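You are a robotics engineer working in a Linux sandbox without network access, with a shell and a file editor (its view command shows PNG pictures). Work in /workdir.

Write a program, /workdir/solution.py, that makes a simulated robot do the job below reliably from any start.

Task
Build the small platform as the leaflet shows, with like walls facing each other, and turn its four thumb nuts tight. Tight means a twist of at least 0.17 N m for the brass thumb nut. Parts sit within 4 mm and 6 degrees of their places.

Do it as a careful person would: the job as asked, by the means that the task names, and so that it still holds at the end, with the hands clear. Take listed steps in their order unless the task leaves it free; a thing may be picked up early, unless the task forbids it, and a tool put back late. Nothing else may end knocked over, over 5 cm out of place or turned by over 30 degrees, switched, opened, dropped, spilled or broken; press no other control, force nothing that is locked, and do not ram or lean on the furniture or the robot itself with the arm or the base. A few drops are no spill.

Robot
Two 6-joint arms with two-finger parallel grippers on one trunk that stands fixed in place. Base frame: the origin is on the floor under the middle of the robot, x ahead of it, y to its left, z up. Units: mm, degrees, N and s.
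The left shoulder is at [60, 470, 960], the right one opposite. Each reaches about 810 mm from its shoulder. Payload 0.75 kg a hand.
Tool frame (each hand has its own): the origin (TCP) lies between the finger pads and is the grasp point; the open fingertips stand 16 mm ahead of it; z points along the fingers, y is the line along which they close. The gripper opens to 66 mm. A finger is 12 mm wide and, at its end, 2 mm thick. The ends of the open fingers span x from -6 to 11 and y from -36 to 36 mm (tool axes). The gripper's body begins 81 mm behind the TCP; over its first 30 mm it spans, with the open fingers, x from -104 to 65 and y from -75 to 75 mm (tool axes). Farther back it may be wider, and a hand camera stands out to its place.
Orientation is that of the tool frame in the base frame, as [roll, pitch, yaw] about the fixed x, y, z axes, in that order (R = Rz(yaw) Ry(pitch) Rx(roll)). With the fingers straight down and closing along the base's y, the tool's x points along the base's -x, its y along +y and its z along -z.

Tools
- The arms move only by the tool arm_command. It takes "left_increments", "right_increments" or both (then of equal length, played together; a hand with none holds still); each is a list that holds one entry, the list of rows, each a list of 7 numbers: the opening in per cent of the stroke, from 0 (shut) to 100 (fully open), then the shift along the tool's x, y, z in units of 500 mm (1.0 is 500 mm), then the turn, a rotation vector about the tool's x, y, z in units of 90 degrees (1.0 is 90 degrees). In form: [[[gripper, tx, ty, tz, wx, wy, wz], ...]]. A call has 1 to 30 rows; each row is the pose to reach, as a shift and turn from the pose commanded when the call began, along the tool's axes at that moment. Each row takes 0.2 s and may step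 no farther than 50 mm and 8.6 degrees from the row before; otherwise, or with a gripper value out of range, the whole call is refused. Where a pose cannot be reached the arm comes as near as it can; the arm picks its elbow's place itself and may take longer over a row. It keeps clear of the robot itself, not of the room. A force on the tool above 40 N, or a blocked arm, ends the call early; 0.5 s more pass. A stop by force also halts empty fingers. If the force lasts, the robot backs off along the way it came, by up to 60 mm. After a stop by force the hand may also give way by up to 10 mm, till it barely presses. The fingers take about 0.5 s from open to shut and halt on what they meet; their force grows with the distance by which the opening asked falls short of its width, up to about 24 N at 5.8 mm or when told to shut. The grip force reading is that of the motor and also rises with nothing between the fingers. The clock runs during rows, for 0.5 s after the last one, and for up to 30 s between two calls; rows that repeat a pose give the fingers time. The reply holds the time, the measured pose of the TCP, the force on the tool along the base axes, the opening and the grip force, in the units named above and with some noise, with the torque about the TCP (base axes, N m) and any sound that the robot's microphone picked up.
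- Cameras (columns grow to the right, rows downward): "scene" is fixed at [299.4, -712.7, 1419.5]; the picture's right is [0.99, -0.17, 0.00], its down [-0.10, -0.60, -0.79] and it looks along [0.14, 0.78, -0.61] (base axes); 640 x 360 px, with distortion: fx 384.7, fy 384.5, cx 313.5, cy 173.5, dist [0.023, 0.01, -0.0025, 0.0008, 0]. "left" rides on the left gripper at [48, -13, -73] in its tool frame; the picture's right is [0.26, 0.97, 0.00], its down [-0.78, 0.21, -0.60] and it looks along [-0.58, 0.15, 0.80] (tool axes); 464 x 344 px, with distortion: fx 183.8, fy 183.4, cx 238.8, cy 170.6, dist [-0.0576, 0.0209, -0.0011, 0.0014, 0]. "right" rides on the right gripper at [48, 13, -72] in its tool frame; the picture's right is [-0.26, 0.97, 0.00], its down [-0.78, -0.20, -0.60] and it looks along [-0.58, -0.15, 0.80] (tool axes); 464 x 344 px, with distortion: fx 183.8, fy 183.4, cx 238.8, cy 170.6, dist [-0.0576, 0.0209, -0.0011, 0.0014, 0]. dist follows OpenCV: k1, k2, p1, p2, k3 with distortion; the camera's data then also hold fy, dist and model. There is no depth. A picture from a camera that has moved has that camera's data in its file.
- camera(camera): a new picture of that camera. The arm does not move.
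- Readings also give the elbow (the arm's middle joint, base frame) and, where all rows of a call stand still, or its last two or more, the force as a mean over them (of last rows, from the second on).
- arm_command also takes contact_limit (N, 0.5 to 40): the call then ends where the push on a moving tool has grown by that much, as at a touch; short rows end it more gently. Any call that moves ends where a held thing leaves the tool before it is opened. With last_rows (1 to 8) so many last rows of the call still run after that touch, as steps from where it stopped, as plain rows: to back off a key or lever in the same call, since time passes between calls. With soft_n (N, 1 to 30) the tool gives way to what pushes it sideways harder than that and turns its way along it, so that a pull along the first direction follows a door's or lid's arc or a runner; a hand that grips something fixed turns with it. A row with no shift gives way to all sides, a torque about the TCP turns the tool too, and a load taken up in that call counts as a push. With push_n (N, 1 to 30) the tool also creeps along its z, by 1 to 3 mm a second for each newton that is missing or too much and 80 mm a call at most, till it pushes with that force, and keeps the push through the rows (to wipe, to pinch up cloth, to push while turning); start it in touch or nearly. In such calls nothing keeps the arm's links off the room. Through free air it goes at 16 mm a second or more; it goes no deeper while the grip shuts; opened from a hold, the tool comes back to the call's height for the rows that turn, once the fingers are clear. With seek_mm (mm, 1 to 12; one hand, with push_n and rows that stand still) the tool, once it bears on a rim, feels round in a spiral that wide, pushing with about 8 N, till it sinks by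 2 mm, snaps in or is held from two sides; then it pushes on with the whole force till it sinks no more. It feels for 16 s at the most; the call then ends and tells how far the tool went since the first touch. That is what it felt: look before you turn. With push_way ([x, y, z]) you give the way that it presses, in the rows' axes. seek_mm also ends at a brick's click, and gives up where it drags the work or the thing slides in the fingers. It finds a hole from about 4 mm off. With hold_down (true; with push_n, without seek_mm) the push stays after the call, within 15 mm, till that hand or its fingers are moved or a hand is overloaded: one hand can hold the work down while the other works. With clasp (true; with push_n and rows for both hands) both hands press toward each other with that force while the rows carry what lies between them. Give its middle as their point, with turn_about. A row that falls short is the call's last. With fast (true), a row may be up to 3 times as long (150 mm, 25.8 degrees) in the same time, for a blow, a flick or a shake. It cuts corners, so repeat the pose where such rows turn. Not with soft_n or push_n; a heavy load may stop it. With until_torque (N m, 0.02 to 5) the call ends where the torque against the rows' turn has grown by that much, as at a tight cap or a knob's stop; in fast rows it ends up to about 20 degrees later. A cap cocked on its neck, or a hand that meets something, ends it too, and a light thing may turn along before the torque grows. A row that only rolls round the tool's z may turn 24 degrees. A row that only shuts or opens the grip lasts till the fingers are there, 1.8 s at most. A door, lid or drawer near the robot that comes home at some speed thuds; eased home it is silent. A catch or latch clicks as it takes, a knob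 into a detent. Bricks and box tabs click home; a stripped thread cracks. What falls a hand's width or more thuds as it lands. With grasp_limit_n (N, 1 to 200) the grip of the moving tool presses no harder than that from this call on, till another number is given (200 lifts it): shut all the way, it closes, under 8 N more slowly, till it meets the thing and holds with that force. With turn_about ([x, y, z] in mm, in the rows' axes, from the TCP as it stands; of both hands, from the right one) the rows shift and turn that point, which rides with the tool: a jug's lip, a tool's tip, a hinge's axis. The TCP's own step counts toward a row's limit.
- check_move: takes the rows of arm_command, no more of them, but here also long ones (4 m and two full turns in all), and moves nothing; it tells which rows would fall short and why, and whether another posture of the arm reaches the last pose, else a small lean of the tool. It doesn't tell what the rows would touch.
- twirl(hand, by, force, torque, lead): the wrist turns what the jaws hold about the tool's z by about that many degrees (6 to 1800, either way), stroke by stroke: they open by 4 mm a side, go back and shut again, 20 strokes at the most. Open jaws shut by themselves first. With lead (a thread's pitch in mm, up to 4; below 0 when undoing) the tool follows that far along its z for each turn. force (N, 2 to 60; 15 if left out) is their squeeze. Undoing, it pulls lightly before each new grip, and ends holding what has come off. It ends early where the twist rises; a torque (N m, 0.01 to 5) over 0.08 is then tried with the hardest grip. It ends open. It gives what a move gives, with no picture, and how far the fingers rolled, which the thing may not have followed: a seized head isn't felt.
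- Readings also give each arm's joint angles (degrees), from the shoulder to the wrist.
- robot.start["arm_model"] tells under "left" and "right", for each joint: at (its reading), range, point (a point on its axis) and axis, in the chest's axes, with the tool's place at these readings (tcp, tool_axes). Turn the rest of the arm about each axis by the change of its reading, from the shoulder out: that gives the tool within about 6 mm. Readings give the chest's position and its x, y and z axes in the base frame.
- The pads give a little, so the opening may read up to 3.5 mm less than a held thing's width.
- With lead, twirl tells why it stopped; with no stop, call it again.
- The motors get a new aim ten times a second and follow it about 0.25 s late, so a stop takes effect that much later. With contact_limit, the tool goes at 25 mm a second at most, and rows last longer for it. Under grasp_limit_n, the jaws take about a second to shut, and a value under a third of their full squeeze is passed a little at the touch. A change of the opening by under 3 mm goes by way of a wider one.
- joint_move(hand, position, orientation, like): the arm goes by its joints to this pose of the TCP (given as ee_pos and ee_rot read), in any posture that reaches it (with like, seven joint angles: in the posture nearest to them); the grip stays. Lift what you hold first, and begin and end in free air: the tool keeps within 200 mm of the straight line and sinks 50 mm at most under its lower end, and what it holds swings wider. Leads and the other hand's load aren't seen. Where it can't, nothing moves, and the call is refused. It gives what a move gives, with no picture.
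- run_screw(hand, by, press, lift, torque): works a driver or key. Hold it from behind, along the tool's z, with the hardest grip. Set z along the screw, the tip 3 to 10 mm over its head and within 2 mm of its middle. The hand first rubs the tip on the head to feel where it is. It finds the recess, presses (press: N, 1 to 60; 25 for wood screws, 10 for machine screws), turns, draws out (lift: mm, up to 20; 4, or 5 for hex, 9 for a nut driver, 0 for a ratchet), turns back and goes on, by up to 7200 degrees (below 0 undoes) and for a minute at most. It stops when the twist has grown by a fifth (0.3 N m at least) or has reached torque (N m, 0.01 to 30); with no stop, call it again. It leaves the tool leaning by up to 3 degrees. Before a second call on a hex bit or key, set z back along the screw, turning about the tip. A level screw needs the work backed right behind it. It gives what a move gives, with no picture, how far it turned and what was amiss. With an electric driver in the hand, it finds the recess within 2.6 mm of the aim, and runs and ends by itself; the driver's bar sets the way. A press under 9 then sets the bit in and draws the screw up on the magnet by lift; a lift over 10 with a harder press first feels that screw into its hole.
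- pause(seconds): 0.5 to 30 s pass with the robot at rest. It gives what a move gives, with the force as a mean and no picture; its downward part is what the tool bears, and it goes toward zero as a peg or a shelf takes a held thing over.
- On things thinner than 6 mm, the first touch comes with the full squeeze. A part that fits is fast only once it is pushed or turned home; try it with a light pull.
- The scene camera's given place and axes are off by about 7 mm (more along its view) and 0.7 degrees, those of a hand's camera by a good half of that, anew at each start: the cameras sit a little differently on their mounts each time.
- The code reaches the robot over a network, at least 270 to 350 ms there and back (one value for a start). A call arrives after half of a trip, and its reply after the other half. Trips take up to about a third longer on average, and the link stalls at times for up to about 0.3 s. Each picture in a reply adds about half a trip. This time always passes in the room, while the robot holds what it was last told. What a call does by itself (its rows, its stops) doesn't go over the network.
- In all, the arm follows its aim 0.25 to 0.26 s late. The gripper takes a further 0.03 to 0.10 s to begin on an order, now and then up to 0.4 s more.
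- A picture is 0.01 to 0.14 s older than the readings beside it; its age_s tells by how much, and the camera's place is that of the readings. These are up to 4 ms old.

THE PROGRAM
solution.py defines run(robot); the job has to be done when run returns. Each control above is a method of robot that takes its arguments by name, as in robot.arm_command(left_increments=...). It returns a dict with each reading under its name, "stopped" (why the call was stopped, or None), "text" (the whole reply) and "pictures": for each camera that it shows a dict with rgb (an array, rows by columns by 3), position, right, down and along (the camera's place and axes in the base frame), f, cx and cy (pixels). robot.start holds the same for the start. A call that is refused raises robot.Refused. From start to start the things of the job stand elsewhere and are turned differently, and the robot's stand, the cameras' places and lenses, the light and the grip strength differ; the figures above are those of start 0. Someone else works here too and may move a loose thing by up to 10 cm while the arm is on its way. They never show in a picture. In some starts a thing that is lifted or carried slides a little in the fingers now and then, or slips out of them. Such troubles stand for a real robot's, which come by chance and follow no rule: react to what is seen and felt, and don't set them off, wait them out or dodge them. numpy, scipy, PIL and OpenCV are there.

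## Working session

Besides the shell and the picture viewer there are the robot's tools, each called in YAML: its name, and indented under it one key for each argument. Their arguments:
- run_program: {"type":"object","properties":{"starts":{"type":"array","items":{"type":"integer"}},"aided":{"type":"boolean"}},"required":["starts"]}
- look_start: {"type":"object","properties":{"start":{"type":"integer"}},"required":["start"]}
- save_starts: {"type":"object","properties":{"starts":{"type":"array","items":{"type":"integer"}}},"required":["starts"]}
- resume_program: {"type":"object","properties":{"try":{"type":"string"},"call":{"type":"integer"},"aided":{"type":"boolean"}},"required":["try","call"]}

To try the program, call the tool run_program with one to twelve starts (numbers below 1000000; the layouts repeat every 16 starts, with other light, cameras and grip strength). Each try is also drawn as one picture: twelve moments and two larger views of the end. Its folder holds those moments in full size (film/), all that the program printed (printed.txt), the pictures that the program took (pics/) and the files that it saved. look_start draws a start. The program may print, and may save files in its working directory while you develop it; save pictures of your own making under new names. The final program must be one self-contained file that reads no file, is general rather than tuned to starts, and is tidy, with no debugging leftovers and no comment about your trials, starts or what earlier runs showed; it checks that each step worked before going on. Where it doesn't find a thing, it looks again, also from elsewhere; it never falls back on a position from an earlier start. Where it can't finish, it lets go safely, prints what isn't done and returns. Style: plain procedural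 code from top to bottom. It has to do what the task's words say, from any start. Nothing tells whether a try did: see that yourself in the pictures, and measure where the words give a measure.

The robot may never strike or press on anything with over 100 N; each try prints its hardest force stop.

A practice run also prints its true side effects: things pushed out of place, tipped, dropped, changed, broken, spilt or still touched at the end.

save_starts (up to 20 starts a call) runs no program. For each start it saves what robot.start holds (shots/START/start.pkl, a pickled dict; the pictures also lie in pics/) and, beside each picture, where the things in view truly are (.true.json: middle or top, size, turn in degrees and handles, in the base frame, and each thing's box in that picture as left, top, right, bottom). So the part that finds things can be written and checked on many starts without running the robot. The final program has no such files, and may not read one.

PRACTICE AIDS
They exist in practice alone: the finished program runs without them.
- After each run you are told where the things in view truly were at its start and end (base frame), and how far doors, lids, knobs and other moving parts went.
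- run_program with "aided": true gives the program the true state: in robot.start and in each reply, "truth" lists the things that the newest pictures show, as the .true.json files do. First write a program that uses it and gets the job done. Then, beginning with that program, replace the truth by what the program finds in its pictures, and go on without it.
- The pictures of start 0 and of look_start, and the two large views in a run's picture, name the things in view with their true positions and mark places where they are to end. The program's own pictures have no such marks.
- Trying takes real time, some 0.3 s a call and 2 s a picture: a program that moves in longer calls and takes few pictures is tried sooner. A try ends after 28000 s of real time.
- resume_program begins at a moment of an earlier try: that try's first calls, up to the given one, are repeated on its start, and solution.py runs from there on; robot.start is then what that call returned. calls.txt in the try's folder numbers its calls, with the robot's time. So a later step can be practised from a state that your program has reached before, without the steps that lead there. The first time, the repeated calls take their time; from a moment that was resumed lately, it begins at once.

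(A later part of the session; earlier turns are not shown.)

```bash
cd /workdir; cat src/p1*.py src/p2*.py
```

```text
"""Builds the small platform: posts, white walls, black walls, top plate, thumb nuts.

The hand cameras find every part by fitting a model of its edges, and the same fits calibrate the
arms. The loose base is drawn to where the hands can work on it. Units: mm, radians, N.
"""
import cv2
import numpy as np
from scipy.ndimage import median_filter, minimum_filter1d
from scipy.optimize import least_squares, linear_sum_assignment
from scipy.spatial.transform import Rotation
from scipy.stats import theilslopes

DEG = np.pi / 180
X, Y, Z = np.eye(3)

# ---------------------------------------------------------------- the kit

TABLE = 740.0
ROD_AT, ROD_TOP = 67.5, 129.0
BASE_TOP, POCKET_FLOOR = 14.0, 10.0
POST_TOP = POCKET_FLOOR + 100.0
PLATE_TOP = POST_TOP + 6.0
THREAD_TOP = PLATE_TOP + 6.0
CORNERS = np.array([[1, 1, 0], [-1, 1, 0], [-1, -1, 0], [1, -1, 0]], float)
# Half length, half width and height. A thing's origin is the middle of its underside.
SIZE = {"base": (90, 90, BASE_TOP), "post": (12.5, 12.5, 100), "panel": (60, 2.5, 95), "plate": (80, 80, 6),
        "nut": (12, 12, 16), "rack": (50, 85, 30), "rest": (60, 60, 16), "rod": (3, 3, ROD_TOP),
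        "platform": (80, 80, PLATE_TOP), "fingers": (0, 0, 0)}

# ---------------------------------------------------------------- the arms

SHOULDER = {"left": np.array([60.0, 470, 960]), "right": np.array([60.0, -470, 960])}
UPPER_ARM, FOREARM, HAND, ELBOW_BEND = 305.85, 300.0, 199.75, 11.23 * DEG
WRIST_REACH = 598.0
JOINT_LOW = np.array([-120, -60, 20, -100, 8, -166]) * DEG
JOINT_HIGH = np.array([120, 69.5, 165, 100, 118, 166]) * DEG
FINGERTIP, STROKE = 16.0, 66.2


class Trouble(Exception):
    """A step did not work out."""


# ---------------------------------------------------------------- poses

def turn(axis, angle):
    """Rotation matrix about a unit axis."""
    k = np.array([[0, -axis[2], axis[1]], [axis[2], 0, -axis[0]], [-axis[1], axis[0], 0]])
    return np.eye(3) + np.sin(angle) * k + (1 - np.cos(angle)) * k @ k


def unit(v):
    return v / (np.linalg.norm(v, axis=-1, keepdims=True) + 1e-12)


def from_rotvec(v):
    return turn(unit(v), np.linalg.norm(v))


def to_rotvec(R):
    return Rotation.from_matrix(R[:3, :3]).as_rotvec()


def pose(R, p):
    T = np.eye(4)
    T[:3, :3], T[:3, 3] = R, p
    return T


def flat(x, y, yaw=0.0, z=TABLE):
    return pose(turn(Z, yaw), [x, y, z])


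def inverse(T):
    return pose(T[:3, :3].T, -T[:3, 3] @ T[:3, :3])


def apply(T, points):
    return np.asarray(points) @ T[:3, :3].T + T[:3, 3]


def shifted(T, by):
    return pose(T[:3, :3], T[:3, 3] + by)


def twisted(T, twist, pivot=(0, 0, 0)):
    """T shifted by twist[:3] and turned by twist[3:] about a point given in its own frame."""
    R, point = from_rotvec(twist[3:]), apply(T, pivot)
    return pose(R, point + twist[:3] - R @ point) @ T


def yaw_of(T):
    return np.arctan2(T[1, 0], T[0, 0])


def lean_of(T):
    """Angle between a frame's z axis and the plumb line."""
    return np.arccos(min(1.0, abs(T[2, 2])))


def wrap(angle, period=2 * np.pi):
    return (angle + period / 2) % period - period / 2


# ---------------------------------------------------------------- kinematics

def forward(shoulder, q):
    waist = turn(Z, q[0])
    elbow = shoulder + waist @ turn(Y, q[1] + ELBOW_BEND) @ Z * UPPER_ARM
    forearm = waist @ turn(Y, q[1] + q[2])
    R = forearm @ turn(Z, q[3]) @ turn(Y, q[4]) @ turn(Z, q[5])
    return pose(R, elbow + forearm[:, 2] * FOREARM + R[:, 2] * HAND)


def backward(shoulder, T):
    """Joint angles for a tool pose; out of reach, those of the stretched arm."""
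    wrist = T[:3, 3] - T[:3, 2] * HAND - shoulder
    waist = np.arctan2(wrist[1], wrist[0])
    elbow = np.arccos(np.clip((wrist @ wrist - UPPER_ARM ** 2 - FOREARM ** 2) / (2 * UPPER_ARM * FOREARM), -1, 1))
    upper = (np.arctan2(np.hypot(wrist[0], wrist[1]), wrist[2])
             - np.arctan2(FOREARM * np.sin(elbow), UPPER_ARM + FOREARM * np.cos(elbow)))
    M = (turn(Z, waist) @ turn(Y, upper + elbow)).T @ T[:3, :3]
    return np.array([waist, upper - ELBOW_BEND, elbow + ELBOW_BEND, np.arctan2(M[1, 2], M[0, 2]),
                     np.arccos(np.clip(M[2, 2], -1, 1)), np.arctan2(M[2, 1], -M[2, 0])])


def tool_at(arm, q=None):
    """Where the tool truly is at these joint readings, or at the present ones."""
    return pose(arm["tilt"], arm["shoulder"]) @ forward(Z * 0, (arm["q"] if q is None else q) + arm["offsets"])


def joints_for(arm, T):
    """The joint readings at which the tool truly is at T."""
    return backward(Z * 0, inverse(pose(arm["tilt"], arm["shoulder"])) @ T) - arm["offsets"]


def reachable(arm, T):
    q = joints_for(arm, T)
    return bool(np.all((q > JOINT_LOW) & (q < JOINT_HIGH)))


def stretch(arm, T):
    """How far the wrist is from the shoulder."""
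    return np.linalg.norm(apply(T, -Z * HAND) - arm["shoulder"])


def pointing(heading, tilt=0.0, roll=0.0):
    """Tool axes with the fingers down, swung out by tilt towards heading; the camera is on the near side."""
    return turn(Z, heading) @ turn(Y, np.pi - tilt) @ turn(Z, roll)


def heading_to(arm, point):
    return np.arctan2(point[1] - arm["shoulder"][1], point[0] - arm["shoulder"][0])


def hand_on(arm, point, pad, roll=0.0):
    """The most upright tool pose that brings a point of the pads to a point in the room."""
    for tilt in range(60):
        R = pointing(heading_to(arm, point), tilt * DEG, roll)
        if stretch(arm, pose(R, point - R @ pad)) < WRIST_REACH:
            break
    return pose(R, point - R @ pad)


def around_shoulder(arm, inward, radius, z, tilt=0.0, roll=0.0):
    """A tool pose given by its bearing from the shoulder, counted towards the other arm."""
    heading = inward * arm["side"]
    place = arm["shoulder"] * [1, 1, 0] + turn(Z, heading) @ X * radius + Z * z
    return pose(pointing(heading, tilt, roll), place)


# ---------------------------------------------------------------- moving a soft arm

# How far each joint's aim must lead before friction lets the joint follow.
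FRICTION = np.array([0.25, 0.58, 0.4, 0.15, 0.15, 0.3]) * DEG
FIRM_TOUCH = 14.0


def new_arm(robot, name):
    side = 1 if name == "right" else -1
    axes = np.array([[-0.256 * side, 0.967, 0], [-0.7755, -0.2052 * side, -0.597], [-0.577, -0.1527 * side, 0.802]])
    arm = {"robot": robot, "name": name, "side": side, "shoulder": SHOULDER[name].copy(), "offsets": np.zeros(6),
           "mount": pose(Rotation.from_matrix(axes.T).as_matrix(), [48, 13 * side, -72]),
           "tilt": np.eye(3), "opening": STROKE, "held": None, "grip": None, "aim": None}
    take_readings(arm, robot.start)
    return arm


def take_readings(arm, reply):
    """Notes a reply's readings; the finer position reading polishes the joint angles."""
    name, side = arm["name"], arm["side"]
    q = np.delete(reply[name + "_joint angles"], 2) * [side, 1, 1, side, 1, side] * DEG
    place = forward(SHOULDER[name], q)[:3, 3]
    J = np.array([forward(SHOULDER[name], q + step)[:3, 3] - place for step in np.eye(6) * 0.01 * DEG]).T * 100
    arm["q"] = q + np.linalg.solve(J.T @ J + np.eye(6), J.T @ (reply[name + "_ee_pos"] - place)) * DEG
    arm["gap"] = reply[name + "_finger_gap"]
    arm["force"] = np.array(reply[name + "_wrist_force"])
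    arm["torque"] = np.array(reply[name + "_ft_torque"])
    if arm["held"]:
        arm["held"]["T"] = tool_at(arm) @ arm["grip"]


def aim_for(arm, q):
    """The aim under which the joints, sagging but without friction, would rest at q."""
    fore = np.sin(q[1] + q[2])
    outward = forward(arm["shoulder"], q)[:3, 2] @ turn(Z, q[0])[:, 0]
    sag = np.array([0, 0.9 * np.sin(q[1] + ELBOW_BEND) + 0.65 * fore, 0.58 * fore + 0.35 * outward, 0, 0, 0]) * DEG
    return q - sag


def relax(arm):
    """Aims the arm at where it is, which also makes its aim known again after a call that set its own."""
    arm["aim"] = aim_for(arm, arm["q"])
    T = forward(SHOULDER[arm["name"]], arm["aim"])
    like = np.insert(arm["aim"] * [arm["side"], 1, 1, arm["side"], 1, arm["side"]] / DEG, 2, 0)
    angles = Rotation.from_matrix(T[:3, :3]).as_euler("xyz", degrees=True)
    take_readings(arm, arm["robot"].joint_move(hand=arm["name"], position=T[:3, 3].tolist(),
                                               orientation=angles.tolist(), like=like.tolist()))


def send(arm, aims, gently=False):
    """Plays joint aims, one a row. A gentle move ends quietly at a firm touch."""
    shoulder, percent = SHOULDER[arm["name"]], float(np.clip(100 * arm["opening"] / STROKE, 0, 100))
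    for first in range(0, len(aims), 30):
        chunk, back = aims[first:first + 30], inverse(forward(shoulder, arm["aim"]))
        steps = [back @ forward(shoulder, aim) for aim in chunk]
        rows = [[percent] + (step[:3, 3] / 500).tolist() + (to_rotvec(step) / (90 * DEG)).tolist() for step in steps]
        limit = {"contact_limit": FIRM_TOUCH} if gently else {}
        reply = arm["robot"].arm_command(**{arm["name"] + "_increments": [rows]}, **limit)
        arm["aim"] = chunk[-1]
        take_readings(arm, reply)
        if reply["stopped"]:
            relax(arm)
            if gently:
                return
            raise Trouble(f"the {arm['name']} arm was stopped: {reply['stopped']}")


def follow(arm, path, gently=False):
    """Leads the joints along a path of readings, each aim ahead by the friction of the joints that move."""
    path, lead, aims = np.array([arm["q"]] + list(path)), np.zeros(6), []
    for before, q in zip(path, path[1:]):
        lead = np.clip(lead + (q - before) / (0.1 * DEG), -1, 1)
        aims.append(aim_for(arm, q) + FRICTION * lead)
    send(arm, in_short_rows(arm, aims) + aims[-1:], gently)


def in_short_rows(arm, aims):
    """The aims, with more put in between wherever a step is longer than a row may be."""
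    rows = [arm["aim"]]
    for aim in aims:
        last = rows[-1]
        step = inverse(forward(arm["shoulder"], last)) @ forward(arm["shoulder"], aim)
        count = 1 + int(max(np.linalg.norm(step[:3, 3]) / 47, np.linalg.norm(to_rotvec(step)) / (8.3 * DEG)))
        rows += list(np.linspace(last, aim, count + 1)[1:])
    return rows[1:]


def line(arm, start, end, pace):
    """Joint path for a straight tool path, pace mm a row."""
    shift, rotvec = end[:3, 3] - start[:3, 3], to_rotvec(end[:3, :3] @ start[:3, :3].T)
    count = 1 + int(max(np.linalg.norm(shift) / pace, np.linalg.norm(rotvec) / (6 * DEG)))
    return [joints_for(arm, twisted(start, np.r_[shift, rotvec] * k / count)) for k in range(1, count + 1)]


def arc(arm, start, end):
    """Joint path straight between two postures, easing into its end."""
    probes = [tool_at(arm, q) for q in np.linspace(start, end, 9)]
    steps = [inverse(a) @ b for a, b in zip(probes, probes[1:])]
    count = 1 + int(8 * max(max(np.linalg.norm(s[:3, 3]) / 40, np.linalg.norm(to_rotvec(s)) / (7.5 * DEG))
                            for s in steps))
    return [start + (end - start) * k / count for k in list(range(1, count)) + [count - 0.3, count]]


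def move(arm, T, pace=15.0):
    follow(arm, line(arm, tool_at(arm), T, pace))


def lower(arm, T):
    follow(arm, line(arm, tool_at(arm), T, 4), gently=True)


def circle_to(arm, T, point, radius, turns):
    """Goes slowly to T while waist and wrist swing a point that rides with the tool round in small circles."""
    start, end, swinging = arm["q"], joints_for(arm, T), np.eye(6)[[0, 4]] * DEG
    reach = [(apply(tool_at(arm, end + step), point) - apply(T, point))[:2] for step in swinging]
    path = []
    for phase in np.linspace(0, 1, 7 * turns + 1)[1:]:
        swing = turn(Z, 2 * np.pi * turns * phase)[:2, 0] * radius * min(1, 2 * turns * min(phase, 1 - phase))
        path.append(start + (end - start) * phase + swing @ np.linalg.inv(reach) @ swinging)
    follow(arm, path, gently=True)


def roll_by(arm, angle):
    """Turns the last joint alone."""
    steps = np.linspace(0, angle, 2 + int(abs(angle) / (23 * DEG)))[1:]
    send(arm, [arm["aim"] + np.eye(6)[5] * step for step in steps])


def open_to(arm, gap):
    arm["opening"] = gap
    send(arm, [aim_for(arm, arm["q"])] * 2)
```

```bash
cd /workdir; cat src/p3*.py
```

```text
# ---------------------------------------------------------------- edge models
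# A model is a table of edge points: place, direction, the normals of the two faces that meet there,
# and, for the outline of a round bar, its signed radius (the place is then on the axis).

def straight_edge(a, b, face1, face2, count, radius=0.0, trim=0.0):
    a, b = np.array(a, float), np.array(b, float)
    along = trim + (1 - 2 * trim) * (np.arange(count)[:, None] + 0.5) / count
    return np.hstack([a + along * (b - a), np.tile(np.r_[unit(b - a), face1, face2, radius], (count, 1))])


def round_bar(a, b, radius, count):
    return np.vstack([straight_edge(a, b, Z, Z, count, side * radius) for side in (1, -1)])


def round_edge(centre, radius, count, face, outer=False, undercut=0.0):
    angles = np.arange(count) * 2 * np.pi / count
    out, faces = np.c_[np.cos(angles), np.sin(angles), np.zeros(count)], np.tile(face, (count, 1))
    sides = unit(out - undercut * Z) if outer else faces
    return np.hstack([centre + radius * out, np.cross(Z, out), sides, faces, np.zeros((count, 1))])


def square_edge(centre, half_x, half_y, counts, face, outer=False):
    corners = centre + CORNERS * [half_x, half_y, 0]
    return np.vstack([straight_edge(corners[k], corners[(k + 1) % 4], out if outer else face, face, counts[k % 2])
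                      for k, out in enumerate([Y, -X, -Y, X])])


def block_edges(kind, counts):
    half_x, half_y, height = SIZE[kind]
    uprights = [straight_edge(c * [half_x, half_y, 0], c * [half_x, half_y, 0] + Z * height, c * X, c * Y, counts[2])
                for c in CORNERS]
    return np.vstack([square_edge(Z * height, half_x, half_y, counts, Z, True),
                      square_edge(Z * 0, half_x, half_y, counts, -Z, True)] + uprights)


def moved_edges(edges, T):
    return np.hstack([apply(T, edges[:, :3]), (edges[:, 3:12].reshape(-1, 3) @ T[:3, :3].T).reshape(-1, 9), edges[:, 12:]])


def fourfold(parts):
    return np.vstack([moved_edges(np.vstack(parts), flat(0, 0, k * 90 * DEG, 0)) for k in range(4)])


def post_edges():
    half, slot, floor = 12.4, 3.5, 6.5
    side = [straight_edge([half, half, 0], [half, half, 100], X, Y, 16)]
    side += [straight_edge([half, s * slot, 0], [half, s * slot, 100], X, X, 8) for s in (1, -1)]
    for z, face in ((0, -Z), (100, Z)):
        side.append(straight_edge([floor, -slot, z], [floor, slot, z], face, face, 1))
        for s in (1, -1):
            side.append(straight_edge([half, s * slot, z], [half, s * half, z], X, face, 3, trim=0.1))
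            side.append(straight_edge([half, s * slot, z], [floor, s * slot, z], face, face, 1))
    return np.vstack([fourfold(side), round_edge(Z * 100, 3.6, 8, Z), round_edge(Z * 0, 3.6, 8, -Z)])


def finger_edges(gap):
    edges = []
    for s in (1, -1):
        far_tip, near_tip, far_root, back_tip, back_root = (np.array(
            [[-1.96, 0, 15.9], [8.06, 0, 15.9], [-26.88, 6.98, -55], [8.06, 2.34, 15.9], [17.1, 20.6, -27.5]])
            + Y * gap / 2) * [1, s, 1]
        edges += [straight_edge(far_tip, far_root, -s * Y, -s * Y, 24, trim=0.03),
                  straight_edge(far_tip, near_tip, -s * Y, -s * Y, 4, trim=0.15),
                  straight_edge(back_tip, back_root, X, X, 16, trim=0.05)]
    return np.vstack(edges)


ROD = np.array([ROD_AT, ROD_AT, 0])
EDGES = {
    "base": np.vstack([block_edges("base", (24, 24, 1)),
                       fourfold([square_edge(ROD + Z * BASE_TOP, 13.4, 13.4, (3, 3), Z),
                                 round_bar(ROD + Z * 16, ROD + Z * 110, 3, 14),
                                 round_bar(ROD + Z * 112, ROD + Z * 126, 3, 6)])]),
    "post": post_edges(),
    "panel": block_edges("panel", (24, 4, 16)),
    "plate": np.vstack([block_edges("plate", (24, 24, 1)), fourfold([round_edge(ROD + Z * 6, 4.3, 10, Z)])]
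                       + [square_edge(np.array([0, y, 6]), 20, 12, (7, 5), Z) for y in (26, -26)]),
    "nut": np.vstack([round_edge(Z * 16, 12.1, 24, Z, True), round_edge(Z * 16, 3.35, 10, Z),
                      round_bar(Z * 4.6, Z * 16, 12.1, 4), round_edge(Z * 4.6, 12.1, 24, -Z, True),
                      round_edge(Z * 0, 9, 18, -Z, True, 0.8), round_edge(Z * 0, 3.35, 10, -Z)]),
}
# The hand's camera sees a held panel edge-on, and only its top corners show how deep it sits.
HELD_EDGES = dict(EDGES, panel=np.vstack(
    [block_edges("panel", (24, 4, 12))]
    + [straight_edge([x, -2.5, 95], [x, 2.5, 95], Z, X * np.sign(x), 8, trim=0.1) for x in (60, -60)]
    + [straight_edge([x, y, 95], [x * 0.6, y, 95], Z, Y * np.sign(y), 6) for x in (60, -60) for y in (2.5, -2.5)]
    + [straight_edge([x, y, 95], [x, y, 75], X * np.sign(x), Y * np.sign(y), 4) for x in (60, -60) for y in (2.5, -2.5)]))
RACK_SLOTS = [pose(np.eye(3), [0, y, 8]) for y in (-60, -20, 20, 60)]
EDGES["rack"] = np.vstack([square_edge(slot[:3, 3] + Z * 95, 60, 2.5, (16, 1), Z) for slot in RACK_SLOTS]
                          + [straight_edge(slot[:3, 3] + [x, 0, 65], slot[:3, 3] + [x, 0, 95], Z, Z, 6)
                             for slot in RACK_SLOTS for x in (60, -60)])
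# A finger as two convex pieces, with y counted from its pad.
FINGER_PIECES = [
    np.array([[-2, 0, 16], [8, 0, 16], [-2, 2.4, 16], [8, 2.4, 16],
              [-23, 5.8, -43], [20.3, 5.8, -43], [-23, 27, -43], [20.3, 27, -43]]),
    np.array([[x, y, z] for x, z in ((-23, -42), (20, -40), (26, -45), (29, -52), (26, -62), (24, -85), (-24, -85),
                                     (-28, -58)) for y in (6, 33)])]


def new_thing(kind, T, **more):
    return {"kind": kind, "T": T, "edges": EDGES.get(kind), "size": SIZE.get(kind), "seat": None, **more}


def middle_of(thing):
    return apply(thing["T"], Z * thing["size"][2] / 2)


def box_corners(thing):
    floor = CORNERS * thing["size"]
    return np.vstack([floor, floor + Z * thing["size"][2]])


# ---------------------------------------------------------------- pictures

def to_pixels(shot, points):
    """Pixels of points given in the camera's frame."""
    side = np.hypot(points[..., 0], points[..., 1])
    depth = np.maximum(points[..., 2], side / 3 + 1e-6)
    x, y = points[..., 0] / depth, points[..., 1] / depth
    k1, k2, p1, p2, k3 = shot["dist"]
    r = x * x + y * y
    gain = 1 + r * (k1 + r * (k2 + r * k3))
    bent = np.stack([x * gain + 2 * p1 * x * y + p2 * (r + 2 * x * x),
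                     y * gain + p1 * (r + 2 * y * y) + 2 * p2 * x * y], -1)
    return bent * shot["focal"] + shot["centre"]


def project(shot, points):
    return to_pixels(shot, apply(inverse(shot["T"]), points))


def sample(image, pixels, *layers):
    """The image's values at the nearest pixels; beyond its border, the border's."""
    cols = np.clip(np.rint(pixels[..., 0]), 0, image.shape[1] - 1).astype(np.intp)
    rows = np.clip(np.rint(pixels[..., 1]), 0, image.shape[0] - 1).astype(np.intp)
    return image[(rows, cols) + layers]


def place_shot(shot):
    """Sets a picture's camera pose from its arm's calibration."""
    shot["fingers"]["T"] = tool_at(shot["arm"], shot["q"])
    shot["T"] = shot["fingers"]["T"] @ shot["arm"]["mount"]


def mask_fingers(shot):
    """Notes which pixels show the room and not the hand's own fingers."""
    free = np.zeros(shot["rgb"].shape[:2], np.uint8)
    free[1:-25, 1:-1] = 1
    for side in (1, -1):
        for piece in FINGER_PIECES:
            corners = apply(inverse(shot["arm"]["mount"]), (piece + Y * shot["gap"] / 2) * [1, side, 1])
            points = np.linspace(corners[:, None], corners[None], 12).reshape(-1, 3)
            pixels = to_pixels(shot, points[points[:, 2] > 0.5 * np.hypot(points[:, 0], points[:, 1])])
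            if len(pixels) > 2:
                cv2.fillConvexPoly(free, cv2.convexHull(np.rint(pixels).astype(np.int32)), 0)
    shot["free"] = cv2.erode(free, np.ones((5, 5), np.uint8)) > 0


def ramp(value, low, high):
    return np.clip((value - low) / (high - low), 0, 1)


def colour_maps(rgb):
    """How much each pixel looks like each material, from -1 (the wooden table) to 1."""
    red, green, blue = np.log(cv2.GaussianBlur(rgb.astype(np.float32), (0, 0), 0.7) + 4).transpose(2, 0, 1)
    warmth, yellow = red - blue, green - blue
    lit = ramp(green, 3.2, 3.6)
    plate = ramp(red - green, 0.6, 0.9)
    wood = ramp(warmth, 0.25, 0.5) * (1 - plate) * lit
    usual = np.median(yellow[wood > 0.9]) if np.sum(wood > 0.9) > 500 else 0.55
    maps = {"grey": (1 - wood - plate) * lit - wood, "red": 2 * plate - 1,
            "brass": 2 * ramp(yellow - usual, 0.15, 0.35) * (1 - plate) - 1,
            "dull": 2 * np.maximum(ramp(yellow / usual, 0.85, 0.55), 1 - lit) - 1}
    return {name: np.float16(values) for name, values in maps.items()}


def edge_maps(channels):
    """For eight directions, how clear an edge running that way lies at or next to each pixel."""
    dx, dy = (cv2.Sobel(channels, -1, *order) / 8 for order in ((1, 0), (0, 1)))
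    xx, xy, yy = (np.sum(a * b, 2) / (channels[..., 0] + 0.08) ** 2 for a, b in ((dx, dx), (dx, dy), (dy, dy)))
    maps = []
    for angle in np.arange(8) * np.pi / 8:
        across = xx * np.sin(angle) ** 2 - xy * np.sin(2 * angle) + yy * np.cos(angle) ** 2
        clear = (across / (xx + yy + 1e-9)) ** 3 * across / (across + 0.12 ** 2)
        maps.append(cv2.GaussianBlur(np.uint8(255 * np.clip(clear, 0, 1)), (0, 0), 0.8))
    return np.stack(maps, -1)


def new_shot(arm, picture):
    rgb = np.asarray(picture["rgb"])
    light = (rgb.astype(np.float32) / 128) ** 2.2  # blur is even in linear light, so edges are located there
    channels = light @ np.array([[0.33, 1.5, 0], [0.34, -1.5, 1.5], [0.33, 0, -1.5]], np.float32)
    channels = cv2.GaussianBlur(channels, (0, 0), 0.6)
    shot = {"arm": arm, "q": arm["q"].copy(), "gap": arm["gap"], "rgb": rgb, "dist": np.array(picture["dist"]),
            "focal": np.array([picture["f"], picture["fy"]]), "centre": np.array([picture["cx"], picture["cy"]]),
            "channels": channels, "edge maps": edge_maps(channels), "colours": colour_maps(rgb),
            "fingers": new_thing("fingers", None, edges=finger_edges(arm["gap"]))}
    place_shot(shot)
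    mask_fingers(shot)
    return shot


def take_shot(arm):
    return new_shot(arm, arm["robot"].camera(camera=arm["name"])["pictures"][arm["name"]])


# ---------------------------------------------------------------- fitting models to pictures

def hidden(eye, points, things):
    """Which points lie behind or inside one of the things, seen from the eye."""
    result = np.zeros(len(points), bool)
    for thing in things:
        R = thing["T"][:3, :3]
        half = np.array(thing["size"]) * ([0.75, 0.75, 0.5] if thing["kind"] == "nut" else [1, 1, 0.5]) - 0.7
        start, way = (eye - middle_of(thing)) @ R, (points - eye) @ R + 1e-9
        a, b = (-half - start) / way, (half - start) / way
        enter, leave = np.minimum(a, b).max(1), np.maximum(a, b).min(1)
        result |= (enter < leave) & (enter < 1) & (leave > 0)
    return result


def seen_edges(shot, thing, others):
    """Places and directions, in the thing's frame, of its edge points that the picture should show."""
    edges, eye = thing["edges"], shot["T"][:3, 3]
    view, way, radius = apply(inverse(thing["T"]), eye) - edges[:, :3], edges[:, 3:6], edges[:, 12:]
    across = view - way * np.sum(view * way, 1, keepdims=True)
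    near = np.minimum(abs(radius) / (np.linalg.norm(across, axis=1, keepdims=True) + 1e-6), 1)
    across, view = unit(across), unit(view)
    points = edges[:, :3] + radius * np.sqrt(1 - near ** 2) * np.cross(way, across) + abs(radius) * near * across
    facing = np.maximum(np.sum(view * edges[:, 6:9], 1), np.sum(view * edges[:, 9:12], 1))
    keep = np.where(radius[:, 0] != 0, near[:, 0] < 0.7, facing > 0.06)
    placed = apply(thing["T"], points)
    if thing is not shot["fingers"]:
        keep &= sample(shot["free"], project(shot, placed))
    if keep.any():
        keep[keep] = ~hidden(eye, placed[keep], others)
    return points[keep], way[keep]


def edges_across(shot, pixels, along, width):
    """Offsets and strengths of the picture's edges on short lines across the model's edges."""
    normals = along[:, ::-1] * [1, -1]
    offsets = np.arange(-int(5 * width) - 4, int(5 * width) + 5) * 0.5
    lines = pixels[:, None] + offsets[None, :, None] * normals[:, None]
    profile = sum(cv2.remap(shot["channels"], (lines + k * along[:, None]).astype(np.float32), None,
                            cv2.INTER_CUBIC, borderMode=cv2.BORDER_REPLICATE) for k in (-1, 0, 1)) / 3
    slope = np.linalg.norm(profile[:, 2:] - profile[:, :-2], axis=2)
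    before, here, after = slope[:, :-2], slope[:, 1:-1], slope[:, 2:]
    found = offsets[2:-2] + np.clip(0.25 * (after - before) / np.maximum(2 * here - before - after, 1e-6), -0.25, 0.25)
    contrast = here / (profile[:, 2:-2, 0] + 0.08)
    strength = contrast ** 2 / (contrast ** 2 + 0.1 ** 2) * np.sqrt(np.minimum(contrast / 0.5, 1))
    return normals, found, strength * ((here >= before) & (here > after))


def fit(pairs, place, spread, widths, others):
    """Adjusts parameters until the models' edges lie on the pictures' edges.

    pairs lists (shot, thing); place(x) sets their poses from the parameters, which are expected within
    spread of zero; widths are the search widths in pixels, round by round. Returns for each pair how many
    edge points found support and how many were in view.
    """
    def relative(u):
        place(u * spread)
        return np.array([(inverse(shot["T"]) @ thing["T"])[:3].ravel() for shot, thing in pairs])

    u = np.zeros(len(spread))
    for width in widths:
        nudged = np.array([relative(u + step) for step in np.eye(len(u)) * 1e-3])
        now = relative(u)
        slopes, found, strength, owner = [], [], [], []
        for k, (shot, thing) in enumerate(pairs):
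            points, ways = seen_edges(shot, thing, others)
            if not len(points):
                continue
            M = now[k].reshape(3, 4)
            seen = apply(M, points)
            pixels = to_pixels(shot, seen)
            along = unit(to_pixels(shot, seen + 0.1 * ways @ M[:, :3].T) - pixels)
            normals, offsets, strengths = edges_across(shot, pixels, along, width)
            pull = np.sum((to_pixels(shot, seen[:, None] + 0.01 * np.eye(3)) - pixels[:, None]) * normals[:, None], 2)
            lever = (pull[:, :, None] * np.c_[points, np.ones(len(points))][:, None]).reshape(-1, 12)
            slopes.append(lever @ (nudged[:, k] - now[k]).T * 1e5)
            found.append(offsets)
            strength.append(strengths)
            owner += [k] * len(points)
        if not owner:
            return np.zeros((len(pairs), 2))
        J, found, strength, change = np.vstack(slopes), np.vstack(found), np.vstack(strength), np.zeros(len(u))
        for _ in range(6):
            weights = strength * np.exp(-0.5 * ((found - (J @ change)[:, None]) / width) ** 2)
            total = weights.sum(1)
            support = total / (total + 0.25)
            weighted = J.T * (support / (4 * width ** 2))
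            change = np.linalg.solve(weighted @ J + np.eye(len(u)),
                                     weighted @ ((weights * found).sum(1) / (total + 1e-9)) - u)
        u += change
    place(u * spread)
    return np.c_[np.bincount(owner, support * 1.25, len(pairs)), np.bincount(owner, minlength=len(pairs))]


def share(tally):
    """The share of edge points with support; low where hardly any were in view."""
    return tally[:, 0].sum() / max(tally[:, 1].sum(), 20)


def edge_clarity(shot, pixels, along):
    """How clear an edge runs through each of these pixels in its direction, from 0 to 1."""
    directions = np.rint(np.arctan2(along[..., 1], along[..., 0]) * 8 / np.pi).astype(int) % 8
    return sample(shot["edge maps"], pixels, directions) / np.float32(255)


def search(shots, thing, turns, shifts, others, pivot=None):
    """Gives a thing the one of these turns and shifts at which its edges match the pictures best; in doubt, the least."""
    start, results = thing["T"], []
    reluctance = 0.03 * np.linalg.norm(shifts, axis=1) / (abs(shifts).max() + 1)
    for rotvec in turns:
        thing["T"] = twisted(start, np.r_[0, 0, 0, rotvec], Z * thing["size"][2] / 2 if pivot is None else pivot)
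        total, count = np.zeros(len(shifts)), 15
        for shot in shots:
            points, ways = seen_edges(shot, thing, others)
            stride = 1 + len(points) // 120
            M = inverse(shot["T"]) @ thing["T"]
            seen = apply(M, points[::stride])
            along = to_pixels(shot, seen + 0.1 * ways[::stride] @ M[:3, :3].T) - to_pixels(shot, seen)
            pixels = to_pixels(shot, np.float32(seen + (shifts @ shot["T"][:3, :3])[:, None]))
            free = sample(shot["free"], pixels) | (thing is shot["fingers"])
            total += np.where(free, edge_clarity(shot, pixels, along), 0.15).sum(1)
            count += len(seen)
        scores = total / count - reluctance
        results.append((scores.max(), shifted(thing["T"], shifts[np.argmax(scores)])))
    thing["T"] = max(results, key=lambda result: result[0])[1]


def lattice(reach, step):
    """Points step apart that fill a box with these half sides."""
    axes = [np.arange(-int(half / step), int(half / step) + 1) * step for half in reach]
    return np.stack(np.meshgrid(*axes, indexing="ij"), -1).reshape(-1, 3)
```

```bash
cd /workdir; cat src/p4*.py src/p5*.py
```

```text
# ---------------------------------------------------------------- finding things

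CELL = 4.0
GRID = np.stack(np.meshgrid(np.arange(150, 900, CELL), np.arange(-660, 660, CELL), TABLE, indexing="ij"), -1)[:, :, 0]


def seen_from_above(shots, cue, heights):
    """A map over the table of how much what stands at these heights shows a cue: a colour, or edges that run
    in a direction."""
    total, weight = 0, 0.02 if isinstance(cue, str) else 2 * len(heights)
    for shot in shots:
        for height in heights:
            seen = np.float32(apply(inverse(shot["T"]), GRID + Z * height))
            pixels = to_pixels(shot, seen)
            nearness = sample(shot["free"], pixels) * 400 ** 2 / np.sum(seen ** 2, 2)
            if isinstance(cue, str):
                total += nearness * sample(shot["colours"][cue], pixels)
            else:
                along = to_pixels(shot, seen + np.float32(cue @ shot["T"][:3, :3])) - pixels
                total += nearness * 10 * edge_clarity(shot, pixels, along)
            weight += nearness
    return total / weight


def likely_places(plan, half_x, half_y, yaws, count):
    """Scores and poses at which a rectangle stands out best from its surroundings in a map."""
    rim = np.interp(min(half_x, half_y), [12, 16], [10, 24])
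    span = int((np.hypot(half_x, half_y) + rim) / CELL)
    cells = lattice((span, span, 0), 1).reshape(2 * span + 1, -1, 3) * CELL
    scores = []
    for yaw in yaws:
        outside = np.max(abs(cells @ turn(Z, yaw))[..., :2] - [half_x, half_y], 2)
        inner, outer = outside < 0, (outside > 2) & (outside < rim)
        scores.append(cv2.filter2D(plan, -1, inner / inner.sum() - outer / outer.sum()))
    best, places = np.max(scores, 0), []
    for _ in range(count):
        cell = np.unravel_index(np.argmax(best), best.shape)
        places.append((best[cell], flat(*GRID[cell][:2], yaws[np.argmax([score[cell] for score in scores])])))
        best[np.linalg.norm(GRID - GRID[cell], axis=2) < min(half_x, half_y) + 12] = -2
    return places


def likely_stripes(shots, half_x, half_y, height, count):
    """Scores and poses at which a rectangle at this height is fullest of edges along its length."""
    places = []
    for yaw in np.arange(0, 180, 15) * DEG:
        places += likely_places(seen_from_above(shots, turn(Z, yaw) @ X, [height]), half_x, half_y, [yaw], count)
    return sorted(places, key=lambda place: -place[0])[:count]


def hints(shots, kind):
    """Where things of a kind may stand or lie, likeliest first: poses to try, and how far off in mm and degrees
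    these may be."""
    lying = pose(turn(Y, 90 * DEG), [-SIZE[kind][2] / 2, 0, SIZE[kind][0]])
    if kind == "plate":
        for _, T in likely_places(seen_from_above(shots, "red", [20]), 80, 80, np.arange(0, 90, 3) * DEG, 1):
            yield [T @ flat(0, 0, yaw * DEG, z) for yaw in (0, 90) for z in (SIZE["rest"][2], 0)], 12, 3
    elif kind == "rack":
        for _, T in likely_stripes(shots, 60, 63, 103, 4):
            yield [T], 48, 12
    elif kind == "post":
        for _, T in likely_places(seen_from_above(shots, Z, [15, 40, 65, 90]), 16, 16, [0], 20):
            yield [T], 14, 45
        for _, T in likely_stripes(shots, 50, 16, 25, 40):
            yield [T @ lying], 14, 12
    else:
        for _, T in likely_places(seen_from_above(shots, "brass", [12]), 11, 11, [0], 12):
            yield [T] + [T @ flat(0, 0, yaw * DEG, 0) @ lying for yaw in range(0, 180, 30)], 6, 15


def refine(shots, thing, spread, widths, others):
    """Fits a thing's pose, free by spread along and about the room's axes; returns its edges' share of support."""
    start, loose = thing["T"], np.flatnonzero(spread)

    def place(x):
        thing["T"] = twisted(start, np.eye(6)[:, loose] @ x, Z * thing["size"][2] / 2)

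    return share(fit([(shot, thing) for shot in shots], place, np.array(spread)[loose], widths, others))


def best_shots(shots, thing, others, count):
    """The pictures that show the most of a thing, and the largest."""
    worth = [len(seen_edges(shot, thing, others)[0]) / np.linalg.norm(shot["T"][:3, 3] - middle_of(thing))
             for shot in shots]
    return [shots[k] for k in np.argsort(worth)[::-1][:count] if worth[k] > 0]


def pin_down(shots, thing, reach, yaw_range, others):
    """Seeks a resting thing near its present pose; returns its edges' share of support."""
    others = [other for other in others if other is not thing]
    shots = best_shots(shots, thing, others, 5)
    if not shots:
        return 0.0
    yaw_step = 2.5 / np.linalg.norm((apply(thing["T"], box_corners(thing)) - middle_of(thing))[:, :2], axis=1).max()
    shifts = lattice((reach, reach, 0), 1.5 if reach < 50 else 3)
    search(shots, thing, lattice((0, 0, yaw_range), yaw_step), shifts, others)
    return refine(shots, thing, [3, 3, 0, 0, 0, yaw_step * (yaw_range > 0)], (1.5, 1.0, 0.7), others)


# ---------------------------------------------------------------- calibration

def calibrate_mount(arm, shots):
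    """Finds the camera's place on the hand from where it sees the fingers."""
    shifts = []
    for shot in shots:
        tool = shot["fingers"]["T"]
        search([shot], shot["fingers"], [Z * 0], lattice((16, 16, 16), 2) @ tool[:3, :3].T, [])
        shifts.append((inverse(tool) @ shot["fingers"]["T"])[:3, 3])
    mount = shifted(arm["mount"], -np.median(shifts, 0))

    def place(twist):
        arm["mount"] = twisted(mount, twist, inverse(mount)[:3, 3])
        for each in shots:
            place_shot(each)

    tally = fit([(shot, shot["fingers"]) for shot in shots], place, np.repeat([5, DEG], 3), (4, 3, 2, 1.2, 0.8), [])
    for shot in shots:
        mask_fingers(shot)
    return share(tally)


def all_unknowns(arms, shots, things):
    """The place function and the spread for a fit of the arms' errors together with things on the table."""
    arm_spread = np.r_[np.array([1.5, 0.5, 0.5, 4, 4, 4, 0.5, 0.5]) * DEG, 6, 6, 3, 1, 1, 1, np.full(3, 0.5 * DEG)]
    before, poses = [dict(arm) for arm in arms], [thing["T"] for thing in things]

    def place(x):
        of_arms, of_things = np.split(x, [len(arm_spread) * len(arms)])
        for arm, old, v in zip(arms, before, of_arms.reshape(len(arms), -1)):
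            arm.update(offsets=old["offsets"] + v[:6], tilt=from_rotvec(np.r_[v[6:8], 0]) @ old["tilt"],
                       shoulder=old["shoulder"] + v[8:11], mount=twisted(old["mount"], v[11:]))
        for thing, T, v in zip(things, poses, of_things.reshape(-1, 3)):
            thing["T"] = twisted(T, np.r_[v[:2], 0, 0, 0, v[2]])
        for shot in shots:
            place_shot(shot)

    return place, np.r_[np.tile(arm_spread, len(arms)), np.tile([30, 30, 10 * DEG], len(things))]


def base_sightings(shots):
    """The pictures that show a grey square of the base's size, each with the square's pose."""
    sightings = []
    for shot in shots:
        plan = seen_from_above([shot], "grey", [BASE_TOP - 3])
        (score, T), = likely_places(plan, 91, 91, np.arange(0, 90, 6) * DEG, 1)
        if score > 1.2:
            sightings.append((shot, T))
    return sightings


def middlemost(poses):
    return min(poses, key=lambda T: sum(np.linalg.norm(T[:3, 3] - other[:3, 3]) for other in poses))


def calibrate_roughly(arms, shots, base):
    """Sets the arms' errors so that all pictures show the grey square in one place."""
    sightings = base_sightings(shots)
    corners = CORNERS * 60 + Z * (BASE_TOP - 3)
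    marks = []
    for shot, T in sightings:
        yaw = yaw_of(base["T"]) + wrap(yaw_of(T) - yaw_of(base["T"]), 90 * DEG)
        marks.append((shot, project(shot, apply(flat(*T[:2, 3], yaw), corners))))
    place, spread = all_unknowns(arms, shots, [base])

    def misses(u):
        place(u * spread)
        return np.concatenate([u] + [(project(shot, apply(base["T"], corners)) - at).ravel() / 4 for shot, at in marks])

    place(spread * least_squares(misses, np.zeros(len(spread)), loss="soft_l1", max_nfev=15).x)


def calibrate_finely(arms, shots, things, others, widths):
    pairs = [(shot, thing) for shot in shots for thing in things if len(seen_edges(shot, thing, others)[0]) > 25]
    fingers = [(shot, shot["fingers"]) for shot in shots]
    return fit(pairs + fingers, *all_unknowns(arms, shots, things), widths, others)[:len(pairs)]


# ---------------------------------------------------------------- keeping clear

def of_kind(world, kind):
    return [thing for thing in world["things"] if thing["kind"] == kind]


def loose(world, kind):
    return [thing for thing in of_kind(world, kind) if thing["seat"] is None]


def all_but(world, *things):
    return [other for other in world["things"] if not any(other is thing for thing in things)]


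def put_base(world, T):
    """Notes a new pose of the base, and with it of everything that is seated on it."""
    world["base"]["T"] = T
    for thing in world["things"]:
        if thing["seat"] is not None:
            thing["T"] = T @ thing["seat"]


FINGER_BALLS = np.array([[x, y, 16 - 59 * t, 3 * t] for t in np.linspace(0, 1, 11)
                         for x in np.linspace(-2 - 19 * t, 8 + 11 * t, 3 + int(3 * t))
                         for y in np.linspace(8 * t, 2.4 + 23 * t, 2 + int(2 * t))]
                        + [[x, 20, z, 15] for x in (-14, 14) for z in (-55, -72)])
BODY_BALLS = np.array([[x, y, -84, 15] for x in (-9, 9) for y in np.linspace(-58, 58, 8)]
                      + [[x, y, -79, 14] for x in (32, 52) for y in (-13, 13)]
                      + [[x, y, -116, 22] for x in (-50, -72, -90) for y in (-10, 10)]
                      + [[-8, 0, -112, 32]] + [[0, 0, z, 40] for z in (-145, -172, -200)])


def surface_points(thing, spacing=10):
    half = np.array(thing["size"]) * [1, 1, 0.5]
    axes = [np.linspace(-side, side, 2 + int(2 * side / spacing)) for side in half]
    return np.stack(np.meshgrid(*axes), -1).reshape(-1, 3) + Z * half[2]


def room_around(world, balls, things):
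    """How far these balls stay from the things and from the leaflet, which leans back from its foot."""
    points, radii = balls[:, :3], balls[:, 3]
    height = points[:, 2] - TABLE
    ahead = np.interp(points[:, 1], GRID[0, :, 1], world["far edge"]) - points[:, 0]
    least = np.min(np.maximum(0.9 * ahead + 0.4 * height, height - 270) - radii)
    for thing in things:
        beyond = abs((points - middle_of(thing)) @ thing["T"][:3, :3]) - np.array(thing["size"]) * [1, 1, 0.5]
        least = min(least, np.min(np.linalg.norm(np.maximum(beyond, 0), axis=1) - radii))
    return least


def hand_room(world, arm, T, gap, things):
    """How far hand and forearm stay from the things; below zero where they would meet the table."""
    finger = FINGER_BALLS + [0, gap / 2, 0, 0]
    balls = np.vstack([finger, finger * [1, -1, 1, 1], BODY_BALLS])
    balls[:, :3] = apply(T, balls[:, :3])
    q = backward(arm["shoulder"], T)
    forearm = balls[-1, :3] - np.arange(40, 300, 40)[:, None] * (turn(Z, q[0]) @ turn(Y, q[1] + q[2]))[:, 2]
    balls = np.vstack([balls, np.c_[forearm, np.full(len(forearm), 36)]])
    return room_around(world, balls, things) if np.min(balls[:, 2] - 1.3 * balls[:, 3]) > TABLE else -1.0


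def raised(arm, T, by):
    """A pose that much higher, drawn in towards the shoulder as far as the arm's reach demands."""
    wrist = T[:3, 3] + Z * by - T[:3, 2] * HAND - arm["shoulder"]
    excess = np.hypot(*wrist[:2]) - np.sqrt(WRIST_REACH ** 2 - wrist[2] ** 2)
    return shifted(T, Z * by - unit(wrist * [1, 1, 0]) * max(excess, 0))


def way_up(arm, T, height):
    """Joint path from a pose up to where the fingers, or what they hold, hang this high over the table."""
    lowest = T[2, 3] - FINGERTIP
    if arm["held"]:
        lowest = min(lowest, apply(T @ arm["grip"], box_corners(arm["held"]))[:, 2].min())
    rise = max(TABLE + height - lowest, 0)
    return [joints_for(arm, raised(arm, T, by) if by else T) for by in np.linspace(0, rise, 2 + int(rise / 25))]


def path_room(world, arm, path):
    things, rooms = all_but(world, arm["held"]), []
    for q in path:
        T = tool_at(arm, q)
        rooms.append(hand_room(world, arm, T, max(arm["opening"], arm["gap"]), things))
        if arm["held"]:
            points = apply(T @ arm["grip"], surface_points(arm["held"]))
            rooms.append(room_around(world, np.c_[points, np.zeros(len(points))], things))
    return min(rooms)


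def park(world, arm):
    rest = around_shoulder(arm, 0, 230, 1050)
    if np.linalg.norm(tool_at(arm)[:3, 3] - rest[:3, 3]) > 60:
        cross(world, arm, rest)


def cross(world, arm, goal):
    """Goes up, over everything and down to the goal."""
    for height in (160, 200, 240, 300):
        up, down = way_up(arm, tool_at(arm), height), way_up(arm, goal, height)[::-1]
        over = arc(arm, up[-1], down[0])
        if path_room(world, arm, over) > 15:
            break
    follow(arm, up[1:] + over + down[1:])


def travel(world, arm, goal):
    """Sends the other arm out of the way, and this one to the goal."""
    for other in world["arms"]:
        if other is not arm:
            park(world, other)
    cross(world, arm, goal)


# ---------------------------------------------------------------- taking stock

GOOD_FIT, FAIR_FIT = 0.62, 0.52
# Bearing, radius, tilt and roll of the poses from which an arm looks over its half of the table.
OVERVIEW = [(-10, 240, 0, -15), (25, 260, 0, -15), (58, 340, 0, -15), (58, 490, 18, -15), (25, 480, 18, -15),
            (-8, 460, 18, -15)]
SECOND_OVERVIEW = [(0, 560, 25, 135), (25, 570, 25, 135), (50, 560, 25, 135), (62, 430, 5, 60), (30, 400, 0, 60),
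                   (0, 380, 0, -70), (30, 540, 20, -100)]
# Tool height, tilt, roll and swing to the side of the poses from which an arm looks at one place.
CLOSE_VIEWS = [(1000, 5, -110, 0), (940, 0, -45, 0), (960, 25, 0, 40), (960, 25, 0, -40), (940, 0, 45, 0),
               (1000, 5, 110, 0)]
COUNT = {"plate": 1, "rack": 1, "post": 4, "nut": 4}


def view_of(arm, point, z, tilt, roll, aside):
    """A tool pose from which the hand's camera sees a point clear of the fingers; None if there is none."""
    sight = arm["mount"][:3, :3] @ [0, -0.33, 1]
    for more in range(0, 60, 5):
        R = pointing(heading_to(arm, point) + aside * DEG, (tilt + more) * DEG, roll * DEG)
        eye, way = R @ arm["mount"][:3, 3], R @ sight
        T = pose(R, point - eye + way * (z + eye[2] - point[2]) / way[2])
        if way[2] < -0.3 and reachable(arm, shifted(T, Z * 30)):
            return T
    return None


def look_from(world, arm, poses):
    shots = []
    if not arm["held"]:
        arm["opening"] = STROKE
    for T in poses:
        if T is not None and hand_room(world, arm, T, STROKE, all_but(world, arm["held"])) > 15:
            travel(world, arm, T)
            shots.append(take_shot(arm))
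    return shots


def look_over(world, arm, views):
    return look_from(world, arm, [around_shoulder(arm, bearing * DEG, radius, 1060, tilt * DEG, roll * DEG * arm["side"])
                                  for bearing, radius, tilt, roll in views])


def look_at(world, arm, point, views):
    return look_from(world, arm, [view_of(arm, point, *view) for view in views])


def overlaps(thing, others):
    return any(hidden(middle_of(a) + 0.01, middle_of(a)[None], [b])[0]
               for other in others for a, b in ((thing, other), (other, thing)))


def confirm(world, shots, thing, reach):
    """Seeks a resting thing close to where it is thought to be; returns its edges' share of support."""
    round_thing = thing["kind"] == "nut" and lean_of(thing["T"]) < 1
    return pin_down(shots, thing, reach, 0 if round_thing else reach * DEG, world["things"])


def find(world, shots, kind):
    """Adds those missing things of a kind that the pictures show."""
    for poses, reach, yaw_range in hints(shots, kind):
        things = [new_thing(kind, T) for T in poses]
        if overlaps(things[0], world["things"]):
            continue
        supports = [pin_down(shots, thing, reach, yaw_range * DEG, world["things"]) for thing in things]
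        best = things[np.argmax(supports) if max(supports) > supports[0] + 0.06 else 0]
        log("hint", kind, P(best["T"]), np.round(supports, 2))
        if max(supports) > FAIR_FIT and confirm(world, shots, best, 12) > GOOD_FIT and not overlaps(best, world["things"]):
            world["things"].append(best)
        if kind not in missing(world):
            break


def find_table_edges(world, shots):
    """Notes, for each y, where the free table begins and where the leaflet or the wall ends it."""
    plan = seen_from_above(shots, "dull", [0])
    for thing in world["things"]:
        plan[np.all(abs(apply(inverse(thing["T"]), GRID))[..., :2] < np.add(thing["size"][:2], 10), 2)] = -1
    run, ys = np.cumsum(plan, 0), GRID[0, :, 1]
    slope, middle = theilslopes(GRID[np.argmax(run[:70], 0), 0, 0][50:-50], ys[50:-50])[:2]
    world["near edge"] = middle + slope * ys
    run = np.cumsum(plan - 0.5, 0)
    world["far edge"] = minimum_filter1d(median_filter(GRID[np.argmin(run, 0), 0, 0], 21), 9)


def brightness(shots, panel, others):
    points = apply(panel["T"], [[x, y, 85] for x in (-40, 0, 40) for y in (-2.5, 2.5)])
    values = []
    for shot in shots:
        pixels = project(shot, points)
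        shown = sample(shot["free"], pixels) & ~hidden(shot["T"][:3, 3], points, others)
        values += list(sample(shot["rgb"], pixels[shown]).mean(1))
    return np.median(values) if values else 0.0


def stock_rack(world, shots, rack):
    """Adds the panels that stand in the rack; the two lighter ones are the white ones."""
    panels = [new_thing("panel", rack["T"] @ slot) for slot in RACK_SLOTS]
    world["things"] += panels
    panels.sort(key=lambda panel: brightness(shots, panel, world["things"]))
    log("panels", [brightness(shots, panel, world["things"]) for panel in panels])
    for panel, colour in zip(panels, ("black", "black", "white", "white")):
        panel["colour"] = colour


def missing(world):
    return [kind for kind in COUNT if len(of_kind(world, kind)) < COUNT[kind]]


def take_stock(world, shots, rounds):
    """Finds the missing things in the pictures, and takes more from other places as long as any are missing."""
    for arm, views in [(None, None)] + [(arm, views) for views in rounds for arm in world["arms"]]:
        if views and missing(world):
            shots += look_over(world, arm, views)
        for kind in missing(world):
            find(world, shots, kind)
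            if kind == "rack" and of_kind(world, "rack"):
                stock_rack(world, shots, of_kind(world, "rack")[0])


def survey(world):
    """Calibrates both arms on the base, and finds all parts."""
    arms, shots = world["arms"], []
    for arm in arms:
        own = look_over(world, arm, OVERVIEW)
        open_to(arm, 25)
        own.append(take_shot(arm))
        if calibrate_mount(arm, own) < GOOD_FIT:
            raise Trouble(f"the {arm['name']} camera does not show the fingers")
        shots += own
    sightings = base_sightings(shots)
    base = world["base"] = new_thing("base", middlemost([T for _, T in sightings]))
    for arm in arms[::-1]:
        shots += look_at(world, arm, base["T"][:3, 3] + Z * 25, CLOSE_VIEWS)
    for _ in range(2):
        calibrate_roughly(arms, shots, base)
    log("calibrated", share(calibrate_finely(arms, shots, [base], [base], (4, 3, 2, 1.2, 0.8))))
    world["things"] = [base] + [new_thing("rod", None, seat=pose(np.eye(3), c * ROD_AT)) for c in CORNERS]
    put_base(world, base["T"])
    take_stock(world, shots, [SECOND_OVERVIEW])
    marks = [thing for thing in world["things"] if thing["kind"] in ("base", "plate", "post", "nut")]
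    log("calibrated", share(calibrate_finely(arms, shots, marks, world["things"], (1.2, 0.8, 0.6))))
    put_base(world, base["T"])
    world["things"] += [new_thing("rest", shifted(plate["T"], -Z * 16)) for plate in of_kind(world, "plate")]
    find_table_edges(world, shots)
```

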